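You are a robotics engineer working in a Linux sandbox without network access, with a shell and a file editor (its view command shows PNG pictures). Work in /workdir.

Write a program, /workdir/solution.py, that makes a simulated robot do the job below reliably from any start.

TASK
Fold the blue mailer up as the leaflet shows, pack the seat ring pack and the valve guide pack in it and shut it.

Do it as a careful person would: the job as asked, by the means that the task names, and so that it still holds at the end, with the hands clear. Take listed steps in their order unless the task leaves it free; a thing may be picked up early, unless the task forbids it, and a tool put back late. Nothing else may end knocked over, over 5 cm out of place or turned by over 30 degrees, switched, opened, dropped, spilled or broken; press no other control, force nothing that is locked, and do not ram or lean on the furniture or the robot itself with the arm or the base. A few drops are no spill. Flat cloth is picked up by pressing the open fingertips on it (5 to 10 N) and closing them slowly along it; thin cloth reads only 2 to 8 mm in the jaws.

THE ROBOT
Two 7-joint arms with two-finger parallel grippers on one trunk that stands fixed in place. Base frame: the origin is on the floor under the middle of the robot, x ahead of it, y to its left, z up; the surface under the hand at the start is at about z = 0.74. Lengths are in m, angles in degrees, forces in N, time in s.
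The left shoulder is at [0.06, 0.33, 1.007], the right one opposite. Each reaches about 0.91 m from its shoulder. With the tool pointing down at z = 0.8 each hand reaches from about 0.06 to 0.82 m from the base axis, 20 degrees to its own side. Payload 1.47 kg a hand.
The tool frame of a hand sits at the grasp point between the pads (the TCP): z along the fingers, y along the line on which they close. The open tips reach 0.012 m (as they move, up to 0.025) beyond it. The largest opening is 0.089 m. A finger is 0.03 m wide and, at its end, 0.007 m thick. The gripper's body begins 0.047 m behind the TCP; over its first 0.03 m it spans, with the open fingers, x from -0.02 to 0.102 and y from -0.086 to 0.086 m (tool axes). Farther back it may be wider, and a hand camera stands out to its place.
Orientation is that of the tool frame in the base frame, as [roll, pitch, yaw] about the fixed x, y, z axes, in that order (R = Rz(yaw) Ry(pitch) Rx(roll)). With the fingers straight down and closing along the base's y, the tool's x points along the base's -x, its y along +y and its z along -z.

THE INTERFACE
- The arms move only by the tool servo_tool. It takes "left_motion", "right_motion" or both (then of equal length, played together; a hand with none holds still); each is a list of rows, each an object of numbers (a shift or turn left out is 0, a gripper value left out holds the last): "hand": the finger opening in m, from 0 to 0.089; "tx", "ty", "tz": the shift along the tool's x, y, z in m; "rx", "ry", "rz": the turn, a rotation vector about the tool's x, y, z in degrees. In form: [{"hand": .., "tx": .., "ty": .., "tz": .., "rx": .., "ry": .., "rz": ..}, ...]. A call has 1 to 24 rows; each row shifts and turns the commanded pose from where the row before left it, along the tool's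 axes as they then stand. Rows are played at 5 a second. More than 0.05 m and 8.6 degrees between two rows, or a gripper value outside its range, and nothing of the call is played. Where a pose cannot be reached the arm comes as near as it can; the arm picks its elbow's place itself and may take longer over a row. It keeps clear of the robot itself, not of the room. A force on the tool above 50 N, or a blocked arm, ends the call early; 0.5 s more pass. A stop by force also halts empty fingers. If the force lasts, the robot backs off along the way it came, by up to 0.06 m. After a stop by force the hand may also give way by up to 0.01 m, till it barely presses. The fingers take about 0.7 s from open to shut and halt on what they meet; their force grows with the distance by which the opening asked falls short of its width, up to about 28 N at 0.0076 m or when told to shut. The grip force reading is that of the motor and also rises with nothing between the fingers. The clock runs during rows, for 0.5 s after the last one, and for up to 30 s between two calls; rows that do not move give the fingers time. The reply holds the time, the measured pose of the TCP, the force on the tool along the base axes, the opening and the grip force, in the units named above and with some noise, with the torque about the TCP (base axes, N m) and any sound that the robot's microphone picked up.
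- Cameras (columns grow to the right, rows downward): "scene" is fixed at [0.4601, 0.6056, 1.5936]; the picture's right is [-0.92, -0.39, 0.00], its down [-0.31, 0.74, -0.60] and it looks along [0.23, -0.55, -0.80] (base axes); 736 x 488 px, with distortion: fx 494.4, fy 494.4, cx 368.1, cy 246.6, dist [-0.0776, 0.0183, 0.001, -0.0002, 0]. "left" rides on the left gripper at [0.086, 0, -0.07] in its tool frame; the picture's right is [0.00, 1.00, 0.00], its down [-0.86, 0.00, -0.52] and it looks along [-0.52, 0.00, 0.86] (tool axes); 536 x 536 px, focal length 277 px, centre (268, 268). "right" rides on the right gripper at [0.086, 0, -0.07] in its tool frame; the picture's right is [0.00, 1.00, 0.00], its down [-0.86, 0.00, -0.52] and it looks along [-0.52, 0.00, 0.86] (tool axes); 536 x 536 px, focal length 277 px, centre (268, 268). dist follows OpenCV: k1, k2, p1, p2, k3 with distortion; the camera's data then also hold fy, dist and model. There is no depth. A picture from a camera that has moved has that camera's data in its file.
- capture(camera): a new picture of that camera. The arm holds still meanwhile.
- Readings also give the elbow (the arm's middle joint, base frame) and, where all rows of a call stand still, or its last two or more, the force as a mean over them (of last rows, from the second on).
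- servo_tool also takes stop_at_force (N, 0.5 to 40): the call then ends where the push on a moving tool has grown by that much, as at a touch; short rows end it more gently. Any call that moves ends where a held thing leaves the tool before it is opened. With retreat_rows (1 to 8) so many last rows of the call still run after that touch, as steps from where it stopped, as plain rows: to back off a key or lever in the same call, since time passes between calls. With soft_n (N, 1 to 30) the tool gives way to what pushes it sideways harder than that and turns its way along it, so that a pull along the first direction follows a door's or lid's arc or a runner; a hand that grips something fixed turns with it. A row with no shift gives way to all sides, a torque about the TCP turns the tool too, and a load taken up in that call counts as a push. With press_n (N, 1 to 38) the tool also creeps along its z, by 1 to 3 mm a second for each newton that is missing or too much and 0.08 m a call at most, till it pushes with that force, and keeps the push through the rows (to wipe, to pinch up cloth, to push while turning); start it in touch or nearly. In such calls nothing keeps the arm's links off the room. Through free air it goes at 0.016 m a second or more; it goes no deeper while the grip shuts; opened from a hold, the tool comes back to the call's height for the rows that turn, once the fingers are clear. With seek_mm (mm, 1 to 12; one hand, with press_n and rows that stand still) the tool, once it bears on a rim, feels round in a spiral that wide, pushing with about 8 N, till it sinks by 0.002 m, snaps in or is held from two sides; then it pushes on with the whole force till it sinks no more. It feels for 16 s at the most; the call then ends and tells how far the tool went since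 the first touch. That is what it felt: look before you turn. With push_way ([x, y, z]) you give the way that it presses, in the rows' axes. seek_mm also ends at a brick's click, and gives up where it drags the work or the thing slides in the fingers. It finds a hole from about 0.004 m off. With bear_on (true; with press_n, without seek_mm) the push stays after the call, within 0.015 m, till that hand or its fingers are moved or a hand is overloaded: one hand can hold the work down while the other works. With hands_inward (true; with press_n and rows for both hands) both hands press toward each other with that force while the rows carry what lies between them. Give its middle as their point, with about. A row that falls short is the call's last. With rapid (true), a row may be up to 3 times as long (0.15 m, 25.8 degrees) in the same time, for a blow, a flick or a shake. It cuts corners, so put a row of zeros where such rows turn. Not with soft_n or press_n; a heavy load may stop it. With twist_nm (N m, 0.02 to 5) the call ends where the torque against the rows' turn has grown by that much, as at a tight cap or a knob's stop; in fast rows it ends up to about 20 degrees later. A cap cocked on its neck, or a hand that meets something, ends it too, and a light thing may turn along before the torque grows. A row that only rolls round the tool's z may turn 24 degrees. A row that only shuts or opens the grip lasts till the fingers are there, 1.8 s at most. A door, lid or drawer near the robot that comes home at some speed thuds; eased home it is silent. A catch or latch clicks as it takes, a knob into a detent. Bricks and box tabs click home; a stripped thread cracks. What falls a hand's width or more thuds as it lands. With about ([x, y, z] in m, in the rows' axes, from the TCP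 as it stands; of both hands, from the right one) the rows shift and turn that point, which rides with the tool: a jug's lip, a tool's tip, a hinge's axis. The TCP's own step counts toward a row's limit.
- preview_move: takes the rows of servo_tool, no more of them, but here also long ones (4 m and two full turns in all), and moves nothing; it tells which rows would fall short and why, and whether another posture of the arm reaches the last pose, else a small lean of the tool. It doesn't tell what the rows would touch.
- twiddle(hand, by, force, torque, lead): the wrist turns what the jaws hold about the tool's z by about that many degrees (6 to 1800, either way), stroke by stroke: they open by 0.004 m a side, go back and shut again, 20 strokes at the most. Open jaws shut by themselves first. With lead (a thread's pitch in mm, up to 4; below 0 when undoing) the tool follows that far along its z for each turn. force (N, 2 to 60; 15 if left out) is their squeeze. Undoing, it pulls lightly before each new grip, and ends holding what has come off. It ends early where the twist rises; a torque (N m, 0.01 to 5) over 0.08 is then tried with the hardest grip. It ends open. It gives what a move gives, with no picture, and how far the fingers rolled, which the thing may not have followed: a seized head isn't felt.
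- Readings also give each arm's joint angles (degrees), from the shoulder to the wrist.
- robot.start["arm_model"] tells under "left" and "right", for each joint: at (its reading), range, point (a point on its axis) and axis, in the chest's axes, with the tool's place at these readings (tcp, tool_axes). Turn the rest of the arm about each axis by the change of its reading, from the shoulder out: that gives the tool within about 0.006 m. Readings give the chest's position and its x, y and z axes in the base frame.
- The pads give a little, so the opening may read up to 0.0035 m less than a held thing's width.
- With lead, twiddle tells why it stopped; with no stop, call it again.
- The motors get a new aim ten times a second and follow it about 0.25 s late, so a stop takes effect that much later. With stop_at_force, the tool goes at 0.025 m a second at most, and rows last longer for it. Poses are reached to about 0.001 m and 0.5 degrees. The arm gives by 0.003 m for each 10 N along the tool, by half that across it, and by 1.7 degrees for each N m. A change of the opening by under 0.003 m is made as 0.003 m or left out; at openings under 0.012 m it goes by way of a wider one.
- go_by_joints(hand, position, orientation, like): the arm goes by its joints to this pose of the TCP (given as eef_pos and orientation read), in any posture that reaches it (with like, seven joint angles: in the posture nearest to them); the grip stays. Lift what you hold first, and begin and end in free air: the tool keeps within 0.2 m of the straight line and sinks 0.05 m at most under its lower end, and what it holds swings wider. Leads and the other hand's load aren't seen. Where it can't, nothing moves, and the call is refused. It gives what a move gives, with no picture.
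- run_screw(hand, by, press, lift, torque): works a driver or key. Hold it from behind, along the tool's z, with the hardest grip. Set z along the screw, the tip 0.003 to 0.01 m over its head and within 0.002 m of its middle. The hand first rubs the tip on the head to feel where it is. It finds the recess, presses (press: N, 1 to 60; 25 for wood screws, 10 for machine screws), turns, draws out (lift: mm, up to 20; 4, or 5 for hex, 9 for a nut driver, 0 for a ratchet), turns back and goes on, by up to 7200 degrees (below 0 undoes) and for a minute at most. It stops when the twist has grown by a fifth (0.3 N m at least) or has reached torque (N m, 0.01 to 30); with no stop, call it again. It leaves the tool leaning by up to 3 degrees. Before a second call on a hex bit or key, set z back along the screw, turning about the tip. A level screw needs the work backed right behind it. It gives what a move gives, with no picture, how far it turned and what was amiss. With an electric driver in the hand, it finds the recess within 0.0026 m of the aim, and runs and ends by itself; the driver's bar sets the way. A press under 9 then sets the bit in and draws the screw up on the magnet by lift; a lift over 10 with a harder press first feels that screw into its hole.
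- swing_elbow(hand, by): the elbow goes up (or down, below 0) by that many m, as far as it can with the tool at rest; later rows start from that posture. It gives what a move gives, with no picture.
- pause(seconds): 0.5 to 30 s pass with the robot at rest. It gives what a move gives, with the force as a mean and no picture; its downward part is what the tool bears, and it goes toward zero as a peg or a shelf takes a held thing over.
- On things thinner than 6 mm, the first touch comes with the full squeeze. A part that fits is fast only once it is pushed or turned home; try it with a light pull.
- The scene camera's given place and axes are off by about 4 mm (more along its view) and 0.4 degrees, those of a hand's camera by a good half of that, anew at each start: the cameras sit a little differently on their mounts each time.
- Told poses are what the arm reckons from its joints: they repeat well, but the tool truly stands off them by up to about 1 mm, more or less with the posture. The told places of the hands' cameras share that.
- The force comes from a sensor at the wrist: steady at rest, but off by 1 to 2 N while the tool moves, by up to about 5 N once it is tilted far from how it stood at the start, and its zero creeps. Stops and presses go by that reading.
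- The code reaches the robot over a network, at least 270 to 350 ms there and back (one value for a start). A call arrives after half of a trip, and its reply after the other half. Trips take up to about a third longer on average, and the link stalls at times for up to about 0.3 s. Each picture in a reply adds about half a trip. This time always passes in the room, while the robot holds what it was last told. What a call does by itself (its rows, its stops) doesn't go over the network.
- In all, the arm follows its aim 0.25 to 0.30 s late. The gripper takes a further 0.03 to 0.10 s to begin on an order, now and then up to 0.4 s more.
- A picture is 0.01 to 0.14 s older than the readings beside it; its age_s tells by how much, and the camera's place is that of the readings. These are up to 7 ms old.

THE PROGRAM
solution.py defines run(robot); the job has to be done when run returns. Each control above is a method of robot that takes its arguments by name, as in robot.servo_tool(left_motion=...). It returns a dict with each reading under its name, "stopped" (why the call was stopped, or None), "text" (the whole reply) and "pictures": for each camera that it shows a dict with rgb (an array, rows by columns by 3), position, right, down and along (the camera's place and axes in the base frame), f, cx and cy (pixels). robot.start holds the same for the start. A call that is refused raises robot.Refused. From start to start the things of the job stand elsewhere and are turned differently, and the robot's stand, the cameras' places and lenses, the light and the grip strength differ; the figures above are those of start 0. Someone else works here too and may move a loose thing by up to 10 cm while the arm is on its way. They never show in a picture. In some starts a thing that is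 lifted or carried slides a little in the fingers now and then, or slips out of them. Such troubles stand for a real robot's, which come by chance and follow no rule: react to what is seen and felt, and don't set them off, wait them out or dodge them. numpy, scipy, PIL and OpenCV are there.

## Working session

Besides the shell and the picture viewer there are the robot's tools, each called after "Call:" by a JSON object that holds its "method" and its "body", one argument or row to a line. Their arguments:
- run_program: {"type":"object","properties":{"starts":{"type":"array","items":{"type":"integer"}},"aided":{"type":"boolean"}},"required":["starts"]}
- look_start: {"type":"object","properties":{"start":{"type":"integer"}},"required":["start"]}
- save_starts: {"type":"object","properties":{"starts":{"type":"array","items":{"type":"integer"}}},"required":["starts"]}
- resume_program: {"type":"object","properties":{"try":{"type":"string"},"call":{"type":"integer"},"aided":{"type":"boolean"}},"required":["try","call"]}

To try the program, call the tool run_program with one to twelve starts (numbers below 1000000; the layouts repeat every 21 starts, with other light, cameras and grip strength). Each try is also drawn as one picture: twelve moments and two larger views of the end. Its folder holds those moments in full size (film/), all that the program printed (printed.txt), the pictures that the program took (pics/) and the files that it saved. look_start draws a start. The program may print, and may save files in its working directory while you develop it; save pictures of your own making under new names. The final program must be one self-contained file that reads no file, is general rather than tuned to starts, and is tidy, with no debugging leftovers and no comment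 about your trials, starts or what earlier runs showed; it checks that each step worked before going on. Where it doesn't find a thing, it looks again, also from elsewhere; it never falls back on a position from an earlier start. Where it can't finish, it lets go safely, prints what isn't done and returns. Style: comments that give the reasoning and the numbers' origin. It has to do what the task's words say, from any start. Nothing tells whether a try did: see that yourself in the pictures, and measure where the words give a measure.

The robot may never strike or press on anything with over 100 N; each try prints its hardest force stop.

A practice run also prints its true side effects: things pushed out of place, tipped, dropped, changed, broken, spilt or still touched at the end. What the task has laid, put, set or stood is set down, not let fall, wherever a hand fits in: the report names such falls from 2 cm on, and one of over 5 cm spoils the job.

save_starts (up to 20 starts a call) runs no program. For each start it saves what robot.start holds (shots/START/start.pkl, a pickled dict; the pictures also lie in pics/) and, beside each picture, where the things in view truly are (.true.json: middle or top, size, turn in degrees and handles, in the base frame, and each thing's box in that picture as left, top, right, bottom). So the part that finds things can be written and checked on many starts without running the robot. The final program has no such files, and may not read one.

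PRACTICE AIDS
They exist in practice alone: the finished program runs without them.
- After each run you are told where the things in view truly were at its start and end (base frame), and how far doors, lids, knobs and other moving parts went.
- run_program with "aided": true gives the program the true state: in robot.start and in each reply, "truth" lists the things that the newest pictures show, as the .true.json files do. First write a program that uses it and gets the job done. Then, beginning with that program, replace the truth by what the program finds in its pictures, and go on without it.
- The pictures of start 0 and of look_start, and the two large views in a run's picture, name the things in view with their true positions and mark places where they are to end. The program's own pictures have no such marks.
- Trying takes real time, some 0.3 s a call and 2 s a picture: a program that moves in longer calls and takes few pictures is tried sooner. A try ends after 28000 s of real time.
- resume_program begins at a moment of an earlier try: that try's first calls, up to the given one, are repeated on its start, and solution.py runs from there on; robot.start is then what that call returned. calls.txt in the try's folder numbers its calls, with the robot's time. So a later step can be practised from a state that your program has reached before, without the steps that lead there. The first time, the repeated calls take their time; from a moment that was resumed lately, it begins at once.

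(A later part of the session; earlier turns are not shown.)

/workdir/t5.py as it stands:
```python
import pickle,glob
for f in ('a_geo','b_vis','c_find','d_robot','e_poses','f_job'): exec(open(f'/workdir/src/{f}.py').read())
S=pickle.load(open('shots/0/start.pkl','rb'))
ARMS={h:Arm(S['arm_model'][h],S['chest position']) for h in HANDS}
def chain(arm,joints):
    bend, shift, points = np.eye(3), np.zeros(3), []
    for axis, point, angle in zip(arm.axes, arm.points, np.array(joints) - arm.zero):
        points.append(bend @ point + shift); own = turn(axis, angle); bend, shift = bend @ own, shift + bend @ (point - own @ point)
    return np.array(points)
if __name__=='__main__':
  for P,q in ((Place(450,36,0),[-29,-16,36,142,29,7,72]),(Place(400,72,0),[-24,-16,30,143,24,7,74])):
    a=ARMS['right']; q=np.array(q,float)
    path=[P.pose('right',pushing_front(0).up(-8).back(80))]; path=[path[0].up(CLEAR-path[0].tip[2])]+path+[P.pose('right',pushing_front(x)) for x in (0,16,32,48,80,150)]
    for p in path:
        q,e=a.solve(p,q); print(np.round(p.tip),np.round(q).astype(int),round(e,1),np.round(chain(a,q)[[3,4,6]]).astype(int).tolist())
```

```bash
cd /workdir; sed -n 1010,1540p solution.py
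```

```text
            raise Failed(f'the {pack.name} was not found')

        return self.seek(find, views)

    def clear_hands(self):
        """Let go of whatever is held and get both hands out of the way."""
        for hand in sorted(HANDS, key=lambda each: each == self.holder):
            width = self.robot.width(hand)
            if self.at(hand).tip[2] < CLEAR - 50:
                self.release(hand, min(88, width + 20) if width > 1.5 else 0, 50)
            self.retire(hand)

    def attempt(self, step, *arguments):
        """Run a step; after a failure, let go, see how things stand and run it again."""
        for count in range(TRIES):
            try:
                if count:
                    self.clear_hands()
                if count and self.edge:
                    self.seek(self.find_again, self.views())
                return step(*arguments)
            except Failed:
                if count == TRIES - 1:
                    raise

    def require(self, crease, least):
        """`least` is about 10 under the angle at which the crease should come to rest."""
        if self.angles[crease] < least:
            raise Failed(f'the {crease} panel stands at only {self.angles[crease]:.0f} degrees')

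    # -------------------------------------------------------------------------- the flat blank

    def survey(self):
        """Find the blank, the table's edge and the free strip between the packs."""
        views = self.views() + self.views_from(vec(520, 170, 270))
        self.seek(self.find_blank, views)
        self.edge = self.seek(find_edge, views[2:])
        beside = [self.find_pack(pack, views[::-1]).y for pack in PACKS]
        self.room = (max((y for y in beside if y < self.place.y), default=-np.inf),
                     min((y for y in beside if y >= self.place.y), default=np.inf))

    def lane(self):
        """The y for the mailer: as near straight ahead as leaves room to each pack.

        That is 205 for a flat side flap or 121 for a wing, and then some for the hand.
        """
        right, left = (y - SIGN[side] * (255 if f'{side} inner' in self.locked else 290)
                       for y, side in zip(self.room, ('right', 'left')))
        return np.clip(0, right, left) if right < left else (right + left) / 2

    def line_up(self, slack):
        """Slide the blank on two fingertips until its front panel overhangs the edge by 40."""
        goal = Place(*self.edge.world((70, self.lane(), 0))[:2], self.edge.yaw)
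        middle, hub = X * 70, X * 30    # it turns about the one; 112 round the other is all card
        press = Pose(Y * 112, lean(0, 0, 180))      # 3 into the card gives about 6 N
        for stroke in range(14):
            shift, swing = goal.world(middle) - self.place.world(middle), wrap(goal.yaw - self.place.yaw)
            if max(abs(goal.x - self.place.x), abs(goal.y - self.place.y) / 3, 2 * abs(swing)) < slack:
                return

            def partway(part):
                yaw = self.place.yaw + swing * part
                return Place(*(self.place.world(middle) + shift * part - turn(Z, yaw) @ middle)[:2], yaw)

            # The card follows the fingers by about 0.8; no fingertip goes farther than 110.
            share = min(1.2, 110 / (np.linalg.norm(shift) + 2.2 * abs(swing)))
            frames = [Place(*partway(part).world(hub)[:2], swing * (part - share / 2))
                      for part in np.linspace(0, share, 6)]
            if not stroke:
                self.approach(dict.fromkeys(HANDS, [press.up(70), press]), frames[0])
            self.go(dict.fromkeys(HANDS, press.up(15)), frames[0])
            self.go(dict.fromkeys(HANDS, press), frames[0], step=6, still=1)
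            self.robot.move({hand: [frame.pose(hand, press) for frame in frames] for hand in HANDS}, step=6, still=1)
            self.go(dict.fromkeys(HANDS, [press.up(15), press.up(90)]), frames[-1])
            self.place = partway(0.8 * share)
            self.look()
        raise Failed('the blank does not slide to the edge')

    def calibrate(self):
        """Close pictures from three sides of each hand tell how its camera sits."""
        self.line_up(4)
        poses = [Pose(vec(0, 195, 75), lean(0, 0, 95)), Pose(vec(20, 140, 75), lean(0, 0, 180)),
                 Pose(vec(20, 140, 75), lean(0, 0, 265))]
        self.approach(dict.fromkeys(HANDS, poses))
        views = []
        for pose in poses:
            self.go(dict.fromkeys(HANDS, pose))
            views += self.views()
        self.fit(views)
        self.fit(views, calibrate=True)

    def look_at_edge(self):
        self.look()
        if abs(self.edge.local(self.place.origin)[0] - 70) > 10 or abs(wrap(self.place.yaw - self.edge.yaw)) > 5:
            raise Failed('the blank has left its place at the edge')

    def lift_back(self, hand):
        """Tilt the base up while the back panel is held down, so that the lid stays up for a finger."""
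        self.line_up(8)
        holder = OTHER[hand]
        hold = Pose(vec(88, 45, -3), lean(30, -12, 180))       # 6 into the card gives about 15 N
        arc = [lifting_base(angle) for angle in steps(0, 90, 6)]
        below = lifting_base(0, 185).up(-9)
        self.approach({holder: [hold.up(60), hold], hand: [below.up(70), below, *arc]})
        self.look_at_edge()
        self.angles.setdefault('back', 0)
        self.go({holder: hold.up(20), hand: below})
        self.go({holder: hold, hand: arc[0].up(-9)}, step=6, still=1)
        self.go({hand: arc}, step=12, still=3)
        self.go({hand: arc[:6:-1]}, step=12, still=1)
        self.go({holder: [hold.up(12), hold._replace(tip=vec(40, 110, 100))]}, step=15)
        self.go({hand: arc[6::-1]}, step=12, still=1)
        self.go({hand: [arc[0].back(30), arc[0].back(90)]})
        self.look({'back': 37})
        self.require('back', 28)

    def fold_front(self, hand):
        """Take the overhanging panel up from below while the other hand holds the base down."""
        self.line_up(8)
        holder = OTHER[hand]
        hold = Pose(vec(18, 50, -4), lean(35, 0, 180))
        under = pushing_front(0).up(-8)
        self.approach({holder: [hold.up(60), hold], hand: [under.back(80), *map(pushing_front, (0, 60, 150))]})
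        self.look_at_edge()
        self.go({holder: hold.up(25), hand: under.back(30)})
        self.go({holder: hold, hand: under}, step=6, still=1)
        self.overbend('front', hand, pushing_front, (0, 150, 65), 14)
        self.go({hand: self.at(hand).back(60)})
        self.go({holder: [hold.up(20), hold.back(60).up(60)]})
        self.look({'front': 81})
        self.require('front', 72)

    def overbend(self, crease, hand, pushing, angles, seconds):
        """Push a panel far over, give its crease time to set and let it come back gently."""
        first, farthest, last = angles
        self.angles.setdefault(crease, 0)       # no longer taken to lie flat
        self.go({hand: [pushing(angle) for angle in steps(first, farthest, 8)]}, step=12, still=1)
        self.robot.wait(seconds)
        self.go({hand: [pushing(angle) for angle in steps(farthest, last, 12)]}, step=15)

    def fold_back(self, hand):
        """Slip a finger behind the raised lid from the side and take the back wall over with it."""
        holder = OTHER[hand]
        hold = Pose(vec(0, 120, -2), lean(45, 0, 180))      # about 20 N, as the push at the lid's side would swivel it
        first = self.angles['back'] - 10
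        beside = pushing_back(first).shifted(Y * 50)
        self.approach({holder: [hold.up(60), hold], hand: [beside.up(60), *map(pushing_back, (first, 100, 150))]})
        self.look()
        self.go({holder: hold.up(25), hand: beside})
        self.go({holder: hold, hand: pushing_back(first)}, step=8, still=1)
        self.overbend('back', hand, pushing_back, (first, 154, 70), 20)
        self.go({hand: self.at(hand).shifted(Y * 60)})
        self.go({holder: [hold.up(20), hold.back(60).up(60)]})
        self.angles.update({f'{side} back ear': -11 for side in HANDS})     # they have met the side flaps
        self.look({'back': 88})
        self.require('back', 72)

    # -------------------------------------------------------------------------- the tray

    def hold_front(self, hand):
        """Have the front wall in this hand, at the place where both arms reach round the mailer."""
        if self.holder == hand and 1.5 < self.robot.width(hand) < 6:
            return
        if self.holder:
            self.release(self.holder, 30, 90)
        self.retire(OTHER[hand])
        self.approach({hand: [gripping_front(85, 40).back(70), gripping_front(85)]})
        self.look()
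        grip = gripping_front(np.clip(self.angles['front'], 75, 90), 40)
        self.go({hand: grip.back(30)})
        self.go({hand: grip}, step=10)
        self.go({hand: grip._replace(opening=0)}, still=2)
        self.holder = hand
        if not 1.5 < self.robot.width(hand) < 6:
            raise Failed('the front wall is not in the fingers')
        # The arms work best at 550. The leaflet's stand begins 430 from the edge, and the
        # hands need 260 behind the mailer's middle until its back wall is locked.
        self.carry(Place(min(550, self.edge.x + (220 if 'back' in self.locked else 170)), self.lane(), 0))

    def carry(self, goal):
        """Slide the mailer over the table by its front wall."""
        if 'front' not in self.locked:
            self.angles['front'] = 85
        self.go({self.holder: gripping_front(self.angles['front'])}, goal, step=15, still=1)
        self.place = goal

    def fold_ear(self, hand, wall):
        """Swing an ear in from behind while the other hand holds the front wall."""
        self.hold_front(OTHER[hand])
        ear = f'{hand} {wall} ear'

        def pushing(angle):
            return pushing_ear(wall, self.angles[wall], angle)

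        def behind():
            _, normal = on_panel(f'left {wall} ear', {wall: self.angles[wall]}, 0, 0)
            return pushing(0).shifted(normal * (14 if wall == 'back' else 10))

        self.approach({hand: [behind().back(45), *map(pushing, (0, 90, 155))]})
        self.look()
        self.go({hand: [behind().back(45), behind()]})
        self.overbend(ear, hand, pushing, (0, 155, 70), 8)
        self.go({hand: pushing(70).back(60)})
        self.look({ear: 90})
        self.require(ear, 78)

    def straighten_back(self, hand):
        """A back wall that leans out lifts its ear into the way of the side wall's top."""
        arc = [pushing_back(angle, 45, -5) for angle in (62, 70, 80, 90, 98)]
        self.approach({hand: [arc[0].shifted(Y * 60), *arc]})
        self.look()
        self.go({hand: arc}, step=12, still=3)
        self.go({hand: arc[:0:-1]}, step=8)
        self.go({hand: arc[1].shifted(Y * 60)})

    def fold_side(self, hand):
        """Roll the side flap over the ears until its tabs click into the base, which squares the tray."""
        square = {'front': 89, 'back': 89.5, f'{hand} front ear': 90, f'{hand} back ear': 90,
                  f'{hand} outer': 90, f'{hand} top': 81, f'{hand} inner': 98}
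        if f'{hand} inner' not in self.locked:
            self.robot.clicks = 0
            try:
                self.roll_side(hand)
            finally:
                if self.robot.clicks:
                    self.angles.update(square, lid=0, tuck=0)
                    self.locked.update(square)
        if f'{hand} inner' not in self.locked:
            raise Failed(f'the {hand} side wall did not click in')
        self.look()

    def roll_side(self, hand):
        """Raise the outer wall, curl the rest of the flap over it and squeeze the two together."""
        holder = OTHER[hand]
        outer, top, inner = (f'{hand} {part}' for part in ('outer', 'top', 'inner'))
        self.hold_front(holder)
        if 'back' not in self.locked:
            self.straighten_back(hand)
        beside = raising_side(10)._replace(tip=vec(0, 235, 70))
        curled = self.angles.get(top, 0) + self.angles.get(inner, 0) > 45       # by an earlier try
        rise = [*map(backing_side, steps(38, 90, 8))] if curled else [*map(raising_side, steps(20, 84, 8))]
        roll = [rolling_side(angle) for angle in steps(60 if curled else 0, 140, 1.5)]
        push = Pose(vec(0, 80, 57), lean(12, 20, 180))
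        self.approach({hand: [beside, *rise[::3], *roll[::13], astride_side(34, 24), astride_side(28, 92),
                              push, push.back(70), push.up(200)]})
        self.look()

        # Tilting the mailer lifts the flap's end off the table, for the fingers to get under it.
        held, front = self.at(holder), self.angles['front']
        level = held if 'front' in self.locked else held.turned(Y, 77 - front, FRONT_CREASE)
        self.go({holder: level.turned(X, -8, SIDE_CREASE).up(8), hand: beside._replace(tip=vec(0, 225, 14))},
                step=15, still=1)
        self.go({hand: beside._replace(tip=vec(0, 190, 10))}, step=10)
        self.go({holder: held.turned(Y, 88 - front, FRONT_CREASE), hand: rise[0] if curled else raising_side(16)},
                step=8)
        self.angles[outer] = 50     # where the creases come to rest if the flap is let go from here on
        self.go({hand: rise}, step=15)
        self.go({hand: roll[0]}, step=3 if curled else 15)
        self.angles.update({top: 54, inner: 20})

        # Slowly, since the fingers lag behind the arm and the opening changes with the angle.
        self.go({hand: roll[1:]})
        self.go({hand: [astride_side(33, 36), astride_side(34, 24)]}, step=3)
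        squeeze = [astride_side(opening, 24 + 0.15 * (34 - opening)) for opening in steps(30.5, 13, 3.5)]
        self.go({hand: squeeze}, still=2)
        self.go({hand: astride_side(9.5, 27).opened(0)}, still=2)
        self.go({hand: self.at(hand).opened(28)}, still=2)
        self.robot.take_bearing(hand)
        self.go({hand: astride_side(28, 92)._replace(tip=vec(-8, 80, 92))})

        # A push of about 18 N on the wall top sends the tabs into their slots.
        self.go({hand: [push.up(28), push.up(15)]})
        self.go({hand: push}, step=4, still=3)
        self.go({hand: [push.up(20), push.back(70)]})

    # -------------------------------------------------------------------------- the packs

    def look_down(self, hand, point):
        """A picture from right above this point of the mailer's frame, where heights mislead least."""
        self.retire(OTHER[hand])
        self.approach({hand: [Pose(vec(point[0] - 75, point[1] * SIGN[hand], CLEAR), lean(0, 0, 180), 88)]})
        views = [self.robot.view(each) for each in (hand, OTHER[hand])]
        self.fit(views)
        return views[0]

    def put_in(self, pack):
        """Get the pack into the tray from wherever it is, also after it has slipped."""
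        if self.holder:
            self.release(self.holder, 30, 90)
        hand, nudges = 'left', 0
        for _ in range(10):
            view = self.look_down(hand, (0, 0))
            near = [point for point in map(self.place.local, patches(view, pack, self.edge))
                    if abs(point[0]) < 150 and abs(point[1]) < 200]
            if near and abs(near[0][0]) < 52 and abs(near[0][1]) < 80:
                if nudges == 4 or not self.tidy(contents(view, self.place), make_room=pack == PACKS[0]):
                    return
                nudges += 1
                continue
            spot = None if near else self.find_pack(pack, [view])
            point = near[0] if near else self.place.local(spot.origin)
            hand = 'left' if point[1] > 0 else 'right'
            if abs(point[1]) < 235:     # the hand's camera would meet the mailer
                self.pull_clear(hand, pack, point)
            else:
                self.carry_in(hand, pack, spot)
        raise Failed(f'the {pack.name} does not come to lie in the tray')

    def pull_clear(self, hand, pack, point):
        """Drag a pack out to the side. The leaning fingers touch it 6 beyond their middle."""
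        seen = map(self.place.local, patches(self.look_down(hand, point), pack, self.edge))
        point = min(seen, key=lambda each: np.linalg.norm(each - point), default=point)
        self.drag(hand, point - Y * SIGN[hand] * 5, Y * (SIGN[hand] * 290 - point[1]), lean(30, 0, 180))

    def tidy(self, points, make_room):
        """Nudge what lies in the tray if it is in the way, and tell whether it was.

        The tuck flap needs the floor up to u = -47 and the wings beyond v = 70. The first pack
        has to leave one half, and 15 more, to the second one and its fingers.
        """
        hand = 'left' if points[:, 1].mean() > 0 else 'right'
        u, v = points[:, 0], points[:, 1] * SIGN[hand]
        self.free_side = -SIGN[hand]
        excess = np.maximum(-46 - u, abs(v) - 69)
        if excess.max() > 0:
            corner = points[excess.argmax()]
            point = points[np.linalg.norm(points - corner, axis=1) < 45].mean(0)
            shift = X * 10 if corner[0] < -46 else Y * -10 * np.sign(corner[1])
            self.drag('left' if point[1] > 0 else 'right', np.clip(point, (-25, -48, 0), (15, 48, 0)), shift,
                      lean(0, 15, 0), pinned=True)
        elif make_room and v.min() < 18 and v.max() < 57:
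            # The shut fingers, 14 thick, push it from its inner side.
            finger = Pose(vec(np.clip(u.mean(), -10, 10), v.min() - 7, 11), lean(0, 12, 0))
            way = [finger.shifted(Y * -9), finger.shifted(Y * (60 - v.max()))]
            self.retire(OTHER[hand])
            self.approach({hand: [way[0].up(75), *way]})
            self.lower(hand, way[0])
            self.go({hand: way[1]}, step=3, still=1)
            self.go({hand: [way[1].shifted(Y * -5), way[1].shifted(Y * -5).up(75)]})
        else:
            return False
        return True

    def lower(self, hand, pose):
        """Go down toward this pose until the hand, or what it holds, bears on something."""
        try:
            self.go({hand: pose}, step=6, stop_at_force=4)
        except Stopped:
            pass

    def drag(self, hand, point, shift, axes, pinned=False):
        """Slide a pack under the shut fingertips; one that leans or stands on edge goes flat by it."""
        # The arm's give takes up the first 4.
        point, shift = (each * (1, SIGN[hand], 0) for each in (point, shift * (1 + 4 / np.linalg.norm(shift))))
        finger = Pose(point, axes).up(12)
        self.retire(*HANDS)
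        if pinned:      # else the mailer would slide along
            self.pin(OTHER[hand])
        self.approach({hand: [finger.up(75), finger, finger.shifted(shift)]})
        self.lower(hand, finger)
        pressed = self.at(hand).up(-3)      # about 7 N
        self.go({hand: [pressed, pressed.shifted(shift)]}, step=8, still=1)
        self.go({hand: self.at(hand).up(65)}, step=20)
        if pinned:
            self.unpin(OTHER[hand])

    def carry_in(self, hand, pack, spot):
        """One trip with the pack, gripped across its width. Where it lies afterward is for the caller to see."""
        width = pack.size[1]
        # The pack goes low over the table, rises beside the wall and is set down 18 off the
        # tray's middle: farther out the fingers would meet the wall.
        down = Pose(vec(2, 18 * SIGN[hand] * (self.free_side or SIGN[hand]), 11), lean(0, 12, 0), width - 6)
        beside = down._replace(tip=vec(-5, 150, 25), axes=turn(Z, 10) @ down.axes)
        over = [beside, beside.up(60), down.up(74)]

        def grip_and_way(spot):
            # The camera starts up to 200 degrees round from the robot's side; it turns clear of the lid.
            spin = (SIGN[hand] * (spot.yaw - self.place.yaw) - 20) % 180 + 20
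            tip = self.place.local(spot.origin) * (1, SIGN[hand], 1)
            way = [Pose(tip + (vec(-60, 255, 0) - tip) * part + Z * 25,
                        turn(Z, spin + (20 - spin) * part) @ down.axes, down.opening) for part in np.linspace(0, 1, 4)]
            return way[0].up(-18)._replace(opening=width + 30), way

        grip, way = grip_and_way(spot)
        self.retire(OTHER[hand])
        self.approach({hand: [grip.up(60), grip, *way, *over, down]})
        close = outline_pack(self.robot.view(hand), pack, self.edge)
        if not close or np.linalg.norm(close.origin - spot.origin) > 25 or abs(wrap(close.yaw - spot.yaw, 180)) > 15:
            return      # it has been moved meanwhile
        centre = self.place.local(close.origin) * (1, SIGN[hand], 1) + Z * 7
        grip = grip.turned(Z, SIGN[hand] * wrap(close.yaw - spot.yaw, 180), grip.tip)._replace(tip=centre)
        self.go({hand: [grip.up(30), grip]}, step=15)
        self.go({hand: grip._replace(opening=width + 6)})
        self.go({hand: self.at(hand).opened(down.opening)}, still=2)
        try:
            for poses in (self.at(hand).up(18), way[1:], over):
                self.require_held(hand, pack)
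                self.go({hand: poses}, holding=True)
            self.lower(hand, down.up(-6))
            if self.at(hand).tip[2] > 45:       # it has slid in the fingers and sits on a wall
                self.go({hand: over[::-1] + way[-1:]})
        except Stopped:
            pass        # what is still in the fingers is set down where the hand is
        if self.robot.width(hand) > width - 4:
            self.lower(hand, self.at(hand)._replace(tip=self.at(hand).tip * (1, 1, 0) + Z * 2))
        self.go({hand: self.at(hand).opened(max(width, self.robot.width(hand)) + 5)}, still=1)
        self.robot.take_bearing(hand)
        self.go({hand: self.at(hand).up(65)}, step=20)

    def require_held(self, hand, pack):
        """The opening may read 3.5 under a held thing's width; empty, it goes to the 6 under that were asked."""
        if self.robot.width(hand) < pack.size[1] - 4:
            raise Stopped(f'the {pack.name} is not in the fingers')

    # -------------------------------------------------------------------------- the lid

    def pin(self, hand):
        """Hold the mailer down by the top of a side wall."""
        self.approach({hand: [pinning_side(70).back(60), pinning_side(57)]})
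        self.look()
        self.go({hand: pinning_side(70)})
        self.go({hand: pinning_side(54)}, step=4, still=2)

    def unpin(self, hand):
        self.go({hand: [pinning_side(72), pinning_side(72).back(70)]})

    def hold_tuck(self, hand, farthest=0):
        """Grip the tuck flap in a posture from which the wrist can bend it to `farthest`."""
        def grip(opening):
            return gripping_tuck(self.angles['lid'], self.angles['tuck'], opening)

        bent = self.angles['tuck']
        arc = [gripping_tuck(0, angle) for angle in steps(bent, max(farthest, bent), 30)]
        self.approach({hand: [grip(26).back(70), *arc]})
        self.look()
        self.go({hand: [grip(26).back(50), grip(26)]}, step=20)
        self.go({hand: grip(0)}, still=2)
        if not 1.5 < self.robot.width(hand) < 6:
            raise Failed('the tuck flap is not in the fingers')

    def bend_tuck(self):
        """Set the tuck flap's crease, so that one finger can curl it in later."""
        self.retire('right')
        self.pin('left')
        self.hold_tuck('right', 112)
        self.overbend('tuck', 'right', lambda angle: gripping_tuck(0, angle), (self.angles['tuck'], 112, 66), 6)
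        self.release('right', 22, 90)
        self.unpin('left')
        self.look({'tuck': 66})
        self.require('tuck', 55)

    def fold_wing(self, hand):
        """Swing a wing in until it stays square to the lid, which the other hand holds by the tuck flap."""
        wing, holder = f'{hand} wing', OTHER[hand]
        behind = pushing_wing(0).shifted(X * 12)
        self.approach({hand: [behind.back(70), *map(pushing_wing, (0, 90, 155))]})
        self.hold_tuck(holder)
        self.go({hand: behind})
        self.overbend(wing, hand, pushing_wing, (0, 153, 70), 8)
        self.go({hand: pushing_wing(70).back(70)})
        self.release(holder, 22, 90)
        self.look({wing: 89})
        self.require(wing, 82)

    def close_lid(self):
        """Bring the lid down with one finger while the other curls the tuck flap into the tray."""
        hand = 'left' if self.place.y > 0 else 'right'
        self.retire(hand)
        self.pin(OTHER[hand])
        # At 52 the flap's end is still above the front wall; curled to 118 it passes 12 inside of it.
        first = min(self.angles['lid'], 52) - 8
        sweep = [astride_lid(lid, -10 * lid / 52, 22 + 8 * lid / 52, 88) for lid in steps(first, 52, 4.5)]
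        curl = [astride_lid(52 + 3 * part, -10 + 30 * part, 30 + 3 * part, tuck=66 + 52 * part)
                for part in np.linspace(0, 1, 12)]
        enter = [astride_lid(lid, 20 + 0.7 * (lid - 55), 33, tuck=118) for lid in steps(55, 68, 2.6)[1:]]
        # The finger may leave the springy flap once the lid is at 76, with the flap's end 20 below the rim.
        deeper = [astride_lid(68 + 8 * part, 29 - 14 * part, 33, enter[-1].opening) for part in (0.25, 0.5, 0.75, 1)]
        self.approach({hand: [sweep[0].up(70), sweep[0], sweep[-1], enter[-1]]})
        self.go({hand: sweep[0]}, step=20)
        self.go({hand: sweep}, step=10)
        self.go({hand: curl[0]}, step=6)
        self.go({hand: curl[1:]}, still=1)
        self.go({hand: enter + deeper}, still=1)
        self.go({hand: [astride_lid(76, 8, 32, 52), astride_lid(76, 0, 28, 64)]}, step=8)
        self.go({hand: [astride_lid(lid, 0, 33 - 0.6 * (lid - 68), 64) for lid in (79, 82, 85, 88)]}, still=1)
        home = astride_lid(91, 0, 20, 64).up(-3)
        self.go({hand: home}, step=2, still=2)
        self.go({hand: home.up(20)}, step=4)
        self.go({hand: home.up(100)})
        self.unpin(OTHER[hand])
        self.angles['tuck'] = 90    # only a flap that is inside the front wall keeps the lid down
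        self.look({'lid': 90})
        self.require('lid', 87)

    # -------------------------------------------------------------------------- all of it

    def plan(self):
        """The steps in the leaflet's order: what each achieves, and how."""
        yield 'finding the mailer', self.survey
        yield 'sliding it to the edge', self.calibrate
        # The arm farther from the mailer has room at the edge. Its side, with the nearer pack,
        # is folded first; then the mailer can move to the middle.
        first, second = ('right', 'left') if self.lane() >= 0 else HANDS
        yield 'lifting the lid', self.lift_back, first
        yield 'the front wall', self.fold_front, first
        yield 'the back wall', self.fold_back, first
        for hand in (second, first):
            for wall in ('back', 'front'):
                yield f'the {hand} {wall} ear', self.fold_ear, hand, wall
        for hand in (first, second):
            yield f'the {hand} side wall', self.fold_side, hand
        for pack in PACKS:
            yield f'packing the {pack.name}', self.put_in, pack
        yield 'bending the tuck flap', self.bend_tuck
        for hand in HANDS:
            yield f'the {hand} wing', self.fold_wing, hand
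        yield 'shutting the lid', self.close_lid


def run(robot):
    job = Job(robot)
    for what, *step in job.plan():
        try:
            job.attempt(*step)
        except Failed as failure:
            print(f'Not done, from {what} on: {failure}.')
            break
    try:
        job.clear_hands()
    except Failed as failure:
        print(f'The hands are not clear: {failure}.')
```

```bash
cd /workdir; cat mock.py | head -150; python3 -m pyflakes solution.py 2>&1 | head; cp solution.py final_v1.py; ls shots | head -50
```

```text
"offline dry run of the job's motions: postures, joint margins, hop swing"
import sys,inspect,time
exec(open('t5.py').read().split("if __name__")[0])
def fk(arm,q):
    bend, shift = np.eye(3), np.zeros(3)
    for axis, point, angle in zip(arm.axes, arm.points, np.array(q) - arm.zero):
        own = turn(axis, angle); bend, shift = bend @ own, shift + bend @ (point - own @ point)
    return bend@arm.tcp+shift,bend@arm.tool
class Mock(Robot):
    def __init__(s,api):
        s.arms=ARMS; s.mounts={}; s.clicks=0; s.reply=dict(S)
        s.q={h:np.array(S[h+'_joint angles']) for h in HANDS}; s.aim={h:Robot.measured(s,h) if 0 else Pose.at_tcp(*fk(ARMS[h],s.q[h]),88) for h in HANDS}; s.R={h:[] for h in HANDS}; s.t=0
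    def joints(s,h): return s.q[h]
    def width(s,h): return {36:42,44:50}.get(round(s.aim[h].opening),max(3,s.aim[h].opening))
    def take_bearing(s,h): pass
    def wait(s,t): s.t+=t
    def view(s,h): return None
    def flush(s,h):
        if s.R[h]:
            Q=np.array([r[0] for r in s.R[h]]); e=max(r[1] for r in s.R[h]); a=ARMS[h]; m=np.minimum(Q-a.low,a.high-Q).min(); j6=np.abs(Q[:,5]).min()
            C=np.array([chain(a,q) for q in Q]); ein=(C[:,3,1]*SIGN[h]).min()
            if VERB or m<15 or e>0.5 or j6<12 or ein<170 or Q[:,3].min()<25: print('  ',s.who[h],h,' '.join('%d..%d'%x for x in zip(Q.min(0),Q.max(0))),'miss %.0f margin %.0f elbow y %.0f'%(e,m,ein))
        s.R[h]=[]
    who={'left':'','right':''}
    def hop(s,h,path):
        pose=path[0]; like=ARMS[h].posture(path)
        s.flush(h); s.who[h]=' '.join(f.function for f in inspect.stack(0)[2:4]); q,e=ARMS[h].solve(pose,np.array(like)); q0=s.q[h]
        T=np.array([Pose.at_tcp(*fk(ARMS[h],q0+(q-q0)*f),0).tip for f in np.linspace(0,1,12)]); s.t+=2+np.abs(q-q0).max()/60
        if T[:,2].min()<225 or T[:,0].max()>720 or e>1: print('   hop',s.who[h],h,np.round(q0),np.round(q),'low %.0f far %.0f miss %.0f'%(T[:,2].min(),T[:,0].max(),e))
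        s.q[h]=q; s.aim[h]=pose.opened(s.aim[h].opening)
    def play(s,rows,feel):
        s.clicks+=1; s.t+=1+0.2*len(next(iter(rows.values())))
        for h,P in rows.items():
            for p in P: s.q[h],e=ARMS[h].solve(p,s.q[h]); s.R[h].append((s.q[h],e))
            s.aim[h]=P[-1]
        return len(P),None
class MJ(Job):
    def fit(s,views,scan=None,calibrate=False,guess=None): s.angles.update(scan or {})
    def carry_in(s,hand,pack,spot): super().carry_in(hand,pack,spot); L['packs'][PACKS.index(pack)]=(s.place.x+2,s.place.y+18*(s.free_side or SIGN[hand]),0)
    def drag(s,hand,point,shift,axes,**k):
        super().drag(hand,point,shift,axes,**k); print('   drag',point.round(),shift.round()); p=min(range(2),key=lambda i:np.hypot(*(s.place.world(point)[:2]-L['packs'][i][:2]))); L['packs'][p]=tuple(np.add(L['packs'][p],shift))
    def survey(s): s.views_from(vec(520, 170, 270))
    def tidy(s,points,make_room):
        r=super().tidy(points,make_room)
        if r: L['packs'][0]=(s.place.x+2,s.place.y+42,0)
        return r
def contents(v,place): return np.vstack([place.local(Place(*q).world(p.corners())) for p,q in zip(PACKS,L['packs']) if abs(q[1]-place.y)<80])
Robot=Mock; patches=lambda v,p,e:[vec(*L['packs'][PACKS.index(p)][:2],0)]; VERB='v' in sys.argv
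import json
def layout(k):
    T={t['name']:t for t in json.load(open(glob.glob(f'shots/{k}/pics/*scene*.true.json')[0]))} if 0 else None
    return LAY[k]
exec(open('laydata.py').read())
for k in [int(a) for a in sys.argv[1:] if a.isdigit()]:
    L=LAY[k]; j=MJ(None); j.place=Place(*L['mailer']); j.edge=Place(L['edge'],0,0); ys=sorted(p[1] for p in L['packs']); right,left=ys
    j.room=right,left
    outline_pack=lambda v,p,e: Place(*L['packs'][PACKS.index(p)]); print('layout',k,L,round(j.lane()))
    for what,*step in j.plan():
        try: step[0](*step[1:])
        except Failed as f: print('FAILED',what,f)
    for h in HANDS: j.robot.flush(h)
    print('  time',round(j.robot.t))
python3.13: No module named pyflakes
0
1
10
11
12
13
14
15
16
17
18
19
2
3
4
5
6
7
8
9
```

```bash
cd /workdir; timeout 500 python3 mock.py 0 7 2>&1 | tail -30; cmp solution.py final_v1.py && echo same
```

```text
layout 0 {'mailer': (588.0, 89.0, 4.0), 'edge': 380, 'packs': [(588.0, 367.0, -5.0), (574.0, -251.0, -126.0)]} 39
   fold_front <module> right 59..73 -21..20 -9..0 133..148 -96..-53 30..55 -172..-119 miss 0 margin 3 elbow y 194
   roll_side fold_side right -5..33 8..42 0..43 79..133 49..155 -59..71 -129..-27 miss 0 margin 20 elbow y 188
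   hop approach hold_front right [   2.   25.   44.   79.  155.  -60. -130.] [  1. -15.   0. 124.  21.  71.  64.] low 265 far 724 miss 0
   roll_side fold_side left -10..28 9..37 0..51 85..136 47..157 -57..74 -134..-30 miss 0 margin 18 elbow y 214
   hop approach look_down left [ -11.   22.   52.   86.  157.  -58. -134.] [  1. -15.   0. 124.  21.  71.  64.] low 265 far 721 miss 0
  time 847
layout 7 {'mailer': (541.0, 53.0, 20.0), 'edge': 380, 'packs': [(558.0, 325.0, -87.0), (490.0, -277.0, 11.0)]} 13
   fold_front <module> right 83..97 -29..20 -37..-21 136..153 -98..-62 22..65 -167..-114 miss 0 margin 7 elbow y 185
   roll_side fold_side right -8..30 8..38 0..48 83..135 47..156 -58..73 -132..-29 miss 0 margin 19 elbow y 204
   hop approach hold_front right [  -6.   23.   48.   83.  156.  -59. -133.] [  1. -15.   0. 124.  21.  71.  64.] low 265 far 722 miss 0
   roll_side fold_side left -10..28 9..37 0..50 85..136 47..156 -58..74 -133..-29 miss 0 margin 18 elbow y 212
   hop approach look_down left [ -10.   22.   51.   85.  157.  -58. -134.] [  1. -15.   0. 124.  21.  71.  64.] low 265 far 721 miss 0
  time 846
same
```

Call:
{"method": "run_program", "body": {
  "starts": [20,101,102,103,104,105,106,107,108,109,110,111],
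  "aided": false
}}

```text
start 20: the program ran to its end; ended at 1006 s after 449 calls; force stops 0; side effects: none; picture: runs/045_start20/film.png
truly, at the start (base frame, m): blue mailer middle [0.554, -0.149, 0.741], turned -73.0 degrees; seat ring pack middle [0.602, 0.263, 0.748], turned -102.0 degrees; blue mailer inside top [0.557, -0.148, 0.743], turned -73.0 degrees; valve guide pack middle [0.594, -0.395, 0.748], turned -131.0 degrees; blue mailer left inner wall middle [0.502, 0.02, 0.741], turned to 0.0 degrees (shut 90.0, open 0.0); blue mailer left front ear middle [0.447, -0.073, 0.741], turned to -0.0 degrees (shut 90.0, open 0.0); blue mailer left wall top middle [0.512, -0.01, 0.741], turned to 0.0 degrees (shut 90.0, open 0.0); blue mailer left outer wall middle [0.521, -0.041, 0.741], turned to -0.0 degrees (shut 90.0, open 0.0); blue mailer left back ear middle [0.6, -0.027, 0.741], turned to 0.0 degrees (shut 90.0, open 0.0); blue mailer front wall middle [0.476, -0.172, 0.741], turned to 0.0 degrees (shut 90.0, open 0.0)
truly, at the end (base frame, m): blue mailer middle [0.56, -0.001, 0.741], turned -91.0 degrees; blue mailer right wall top middle [0.559, -0.082, 0.8], turned to 84.1 degrees (shut 90.0, open 0.0); blue mailer left wall top middle [0.562, 0.079, 0.8], turned to 81.0 degrees (shut 90.0, open 0.0); blue mailer left front ear middle [0.532, 0.079, 0.769], turned to 89.5 degrees (shut 90.0, open 0.0); blue mailer right outer wall middle [0.559, -0.085, 0.771], turned to 89.5 degrees (shut 90.0, open 0.0); blue mailer right lid wing middle [0.56, -0.071, 0.777], turned to 95.8 degrees (shut 90.0, open 0.0); blue mailer left outer wall middle [0.562, 0.082, 0.771], turned to 89.6 degrees (shut 90.0, open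 0.0); blue mailer right inner wall middle [0.559, -0.078, 0.772], turned to 95.2 degrees (shut 90.0, open 0.0); blue mailer left lid wing middle [0.562, 0.07, 0.777], turned to 90.0 degrees (shut 90.0, open 0.0); blue mailer left inner wall middle [0.562, 0.075, 0.772], turned to 98.2 degrees (shut 90.0, open 0.0); blue mailer lid middle [0.561, -0.002, 0.798], turned to 90.5 degrees (shut 90.0, open 0.0); blue mailer tuck flap middle [0.51, -0.001, 0.771], turned to 89.1 degrees (shut 90.0, open 0.0); blue mailer front wall middle [0.507, -0.001, 0.77], turned to 89.2 degrees (shut 90.0, open 0.0); blue mailer back wall middle [0.612, -0.002, 0.771], turned to 91.2 degrees (shut 90.0, open 0.0)
truly, parts that move: blue mailer left inner wall turns from 90 (shut) to 0 (open) degrees: 0 at the start, 0 to 110.3 on the way, 98.2 at the end; blue mailer left front ear turns from 90 (shut) to 0 (open) degrees: -0 at the start, -6.1 to 152.5 on the way, 89.5 at the end; blue mailer left wall top turns from 90 (shut) to 0 (open) degrees: 0 at the start, 0 to 95.9 on the way, 81 at the end; blue mailer left outer wall turns from 90 (shut) to 0 (open) degrees: -0 at the start, -0 to 90.5 on the way, 89.6 at the end; blue mailer left back ear turns from 90 (shut) to 0 (open) degrees: 0 at the start, -22.6 to 148.9 on the way, 89.5 at the end; blue mailer front wall turns from 90 (shut) to 0 (open) degrees: 0 at the start, 0 to 137.7 on the way, 89.2 at the end; blue mailer left lid wing turns from 90 (shut) to 0 (open) degrees: 0 at the start, 0 to 150.9 on the way, 90 at the end; blue mailer right front ear turns from 90 (shut) to 0 (open) degrees: -0 at the start, -6.1 to 154.3 on the way, 89.4 at the end

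start 101: the program ran to its end; ended at 973 s after 435 calls; force stops 0; side effects: none; picture: runs/045_start101/film.png
truly, at the start (base frame, m): blue mailer middle [0.521, -0.019, 0.741], turned -41.0 degrees; seat ring pack middle [0.599, 0.285, 0.748], turned -161.0 degrees; blue mailer inside top [0.524, -0.016, 0.743], turned -41.0 degrees; valve guide pack middle [0.567, -0.284, 0.748], turned 137.0 degrees; blue mailer left lid wing middle [0.558, 0.164, 0.741], turned to 0.0 degrees (shut 90.0, open 0.0); blue mailer tuck flap middle [0.678, 0.159, 0.741], turned to -0.0 degrees (shut 90.0, open 0.0); blue mailer lid middle [0.628, 0.102, 0.741], turned to -0.0 degrees (shut 90.0, open 0.0); blue mailer left back ear middle [0.497, 0.109, 0.741], turned to 0.0 degrees (shut 90.0, open 0.0); blue mailer back wall middle [0.575, 0.042, 0.741], turned to -0.0 degrees (shut 90.0, open 0.0); blue mailer right lid wing middle [0.698, 0.041, 0.741], turned to 0.0 degrees (shut 90.0, open 0.0); blue mailer left outer wall middle [0.437, 0.055, 0.741], turned to -0.0 degrees (shut 90.0, open 0.0); blue mailer left wall top middle [0.413, 0.077, 0.741], turned to 0.0 degrees (shut 90.0, open 0.0); blue mailer right back ear middle [0.652, -0.027, 0.741], turned to 0.0 degrees (shut 90.0, open 0.0); blue mailer left inner wall middle [0.389, 0.098, 0.741], turned to 0.0 degrees (shut 90.0, open 0.0); blue mailer front wall middle [0.468, -0.08, 0.741], turned to 0.0 degrees (shut 90.0, open 0.0); blue mailer right front ear middle [0.546, -0.147, 0.741], turned to -0.0 degrees (shut 90.0, open 0.0)
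truly, at the end (base frame, m): blue mailer right wall top middle [0.564, -0.085, 0.8], turned to 81.1 degrees (shut 90.0, open 0.0); blue mailer left wall top middle [0.561, 0.075, 0.8], turned to 81.2 degrees (shut 90.0, open 0.0); blue mailer right outer wall middle [0.564, -0.089, 0.771], turned to 89.6 degrees (shut 90.0, open 0.0); blue mailer right lid wing middle [0.564, -0.077, 0.778], turned to 91.8 degrees (shut 90.0, open 0.0); blue mailer right inner wall middle [0.564, -0.082, 0.772], turned to 98.1 degrees (shut 90.0, open 0.0); blue mailer left outer wall middle [0.561, 0.078, 0.771], turned to 89.6 degrees (shut 90.0, open 0.0); blue mailer left lid wing middle [0.562, 0.067, 0.778], turned to 88.9 degrees (shut 90.0, open 0.0); blue mailer left inner wall middle [0.561, 0.071, 0.772], turned to 98.0 degrees (shut 90.0, open 0.0); blue mailer lid middle [0.563, -0.005, 0.799], turned to 89.1 degrees (shut 90.0, open 0.0); blue mailer tuck flap middle [0.513, -0.006, 0.774], turned to 90.4 degrees (shut 90.0, open 0.0); blue mailer front wall middle [0.51, -0.006, 0.77], turned to 89.3 degrees (shut 90.0, open 0.0); blue mailer back wall middle [0.615, -0.004, 0.771], turned to 91.0 degrees (shut 90.0, open 0.0)
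truly, parts that move: blue mailer left lid wing turns from 90 (shut) to 0 (open) degrees: 0 at the start, 0 to 149.3 on the way, 88.9 at the end; blue mailer tuck flap turns from 90 (shut) to 0 (open) degrees: -0 at the start, -0 to 115.1 on the way, 90.4 at the end; blue mailer lid turns from 90 (shut) to 0 (open) degrees: -0 at the start, -0.1 to 89.2 on the way, 89.1 at the end; blue mailer left back ear turns from 90 (shut) to 0 (open) degrees: 0 at the start, -24.9 to 144.8 on the way, 89.5 at the end; blue mailer back wall turns from 90 (shut) to 0 (open) degrees: -0 at the start, -0 to 146.7 on the way, 91 at the end; blue mailer right lid wing turns from 90 (shut) to 0 (open) degrees: 0 at the start, 0 to 154.8 on the way, 91.8 at the end; blue mailer left outer wall turns from 90 (shut) to 0 (open) degrees: -0 at the start, -0.1 to 90.4 on the way, 89.6 at the end; blue mailer left wall top turns from 90 (shut) to 0 (open) degrees: 0 at the start, 0 to 98.6 on the way, 81.2 at the end

start 102: the program ran to its end; ended at 1016 s after 465 calls; force stops 0; side effects: none; picture: runs/045_start102/film.png
truly, at the start (base frame, m): blue mailer middle [0.493, -0.064, 0.741], turned -67.0 degrees; seat ring pack middle [0.542, 0.222, 0.748], turned -178.0 degrees; blue mailer inside top [0.496, -0.062, 0.743], turned -67.0 degrees; valve guide pack middle [0.546, -0.328, 0.748], turned -164.0 degrees; blue mailer left inner wall middle [0.425, 0.099, 0.741], turned to 0.0 degrees (shut 90.0, open 0.0); blue mailer left wall top middle [0.437, 0.07, 0.741], turned to 0.0 degrees (shut 90.0, open 0.0); blue mailer left outer wall middle [0.449, 0.04, 0.741], turned to -0.0 degrees (shut 90.0, open 0.0); blue mailer left back ear middle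 [0.527, 0.062, 0.741], turned to 0.0 degrees (shut 90.0, open 0.0); blue mailer left front ear middle [0.379, 0.0, 0.741], turned to -0.0 degrees (shut 90.0, open 0.0); blue mailer left lid wing middle [0.606, 0.084, 0.741], turned to 0.0 degrees (shut 90.0, open 0.0); blue mailer right front ear middle [0.458, -0.19, 0.741], turned to -0.0 degrees (shut 90.0, open 0.0); blue mailer back wall middle [0.568, -0.033, 0.741], turned to -0.0 degrees (shut 90.0, open 0.0); blue mailer front wall middle [0.418, -0.095, 0.741], turned to 0.0 degrees (shut 90.0, open 0.0); blue mailer lid middle [0.642, -0.002, 0.741], turned to -0.0 degrees (shut 90.0, open 0.0); blue mailer right outer wall middle [0.536, -0.168, 0.741], turned to -0.0 degrees (shut 90.0, open 0.0); blue mailer right wall top middle [0.548, -0.198, 0.741], turned to 0.0 degrees (shut 90.0, open 0.0)
truly, at the end (base frame, m): blue mailer right wall top middle [0.559, -0.12, 0.8], turned to 80.9 degrees (shut 90.0, open 0.0); blue mailer right lid wing middle [0.56, -0.112, 0.777], turned to 90.0 degrees (shut 90.0, open 0.0); blue mailer right outer wall middle [0.559, -0.124, 0.771], turned to 89.6 degrees (shut 90.0, open 0.0); blue mailer right inner wall middle [0.559, -0.116, 0.772], turned to 98.3 degrees (shut 90.0, open 0.0); blue mailer left wall top middle [0.558, 0.04, 0.8], turned to 81.5 degrees (shut 90.0, open 0.0); blue mailer lid middle [0.559, -0.04, 0.798], turned to 90.3 degrees (shut 90.0, open 0.0); blue mailer tuck flap middle [0.509, -0.041, 0.772], turned to 89.3 degrees (shut 90.0, open 0.0); blue mailer front wall middle [0.506, -0.041, 0.77], turned to 89.5 degrees (shut 90.0, open 0.0); blue mailer left outer wall middle [0.558, 0.043, 0.771], turned to 89.6 degrees (shut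 90.0, open 0.0); blue mailer left lid wing middle [0.558, 0.032, 0.777], turned to 88.9 degrees (shut 90.0, open 0.0); blue mailer left inner wall middle [0.558, 0.036, 0.772], turned to 97.8 degrees (shut 90.0, open 0.0); blue mailer back wall middle [0.611, -0.04, 0.771], turned to 90.9 degrees (shut 90.0, open 0.0)
truly, parts that move: blue mailer left inner wall turns from 90 (shut) to 0 (open) degrees: 0 at the start, 0 to 109.8 on the way, 97.8 at the end; blue mailer left wall top turns from 90 (shut) to 0 (open) degrees: 0 at the start, 0 to 98.2 on the way, 81.5 at the end; blue mailer left outer wall turns from 90 (shut) to 0 (open) degrees: -0 at the start, -0 to 90.5 on the way, 89.6 at the end; blue mailer left back ear turns from 90 (shut) to 0 (open) degrees: 0 at the start, -27.8 to 145.6 on the way, 89.5 at the end; blue mailer left front ear turns from 90 (shut) to 0 (open) degrees: -0 at the start, -4.3 to 157.6 on the way, 89.5 at the end; blue mailer left lid wing turns from 90 (shut) to 0 (open) degrees: 0 at the start, 0 to 149 on the way, 88.9 at the end; blue mailer right front ear turns from 90 (shut) to 0 (open) degrees: -0 at the start, -4.3 to 155.2 on the way, 89.5 at the end; blue mailer back wall turns from 90 (shut) to 0 (open) degrees: -0 at the start, -0 to 148 on the way, 90.9 at the end

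start 103: the program ran to its end; ended at 979 s after 451 calls; force stops 0; side effects: none; picture: runs/045_start103/film.png
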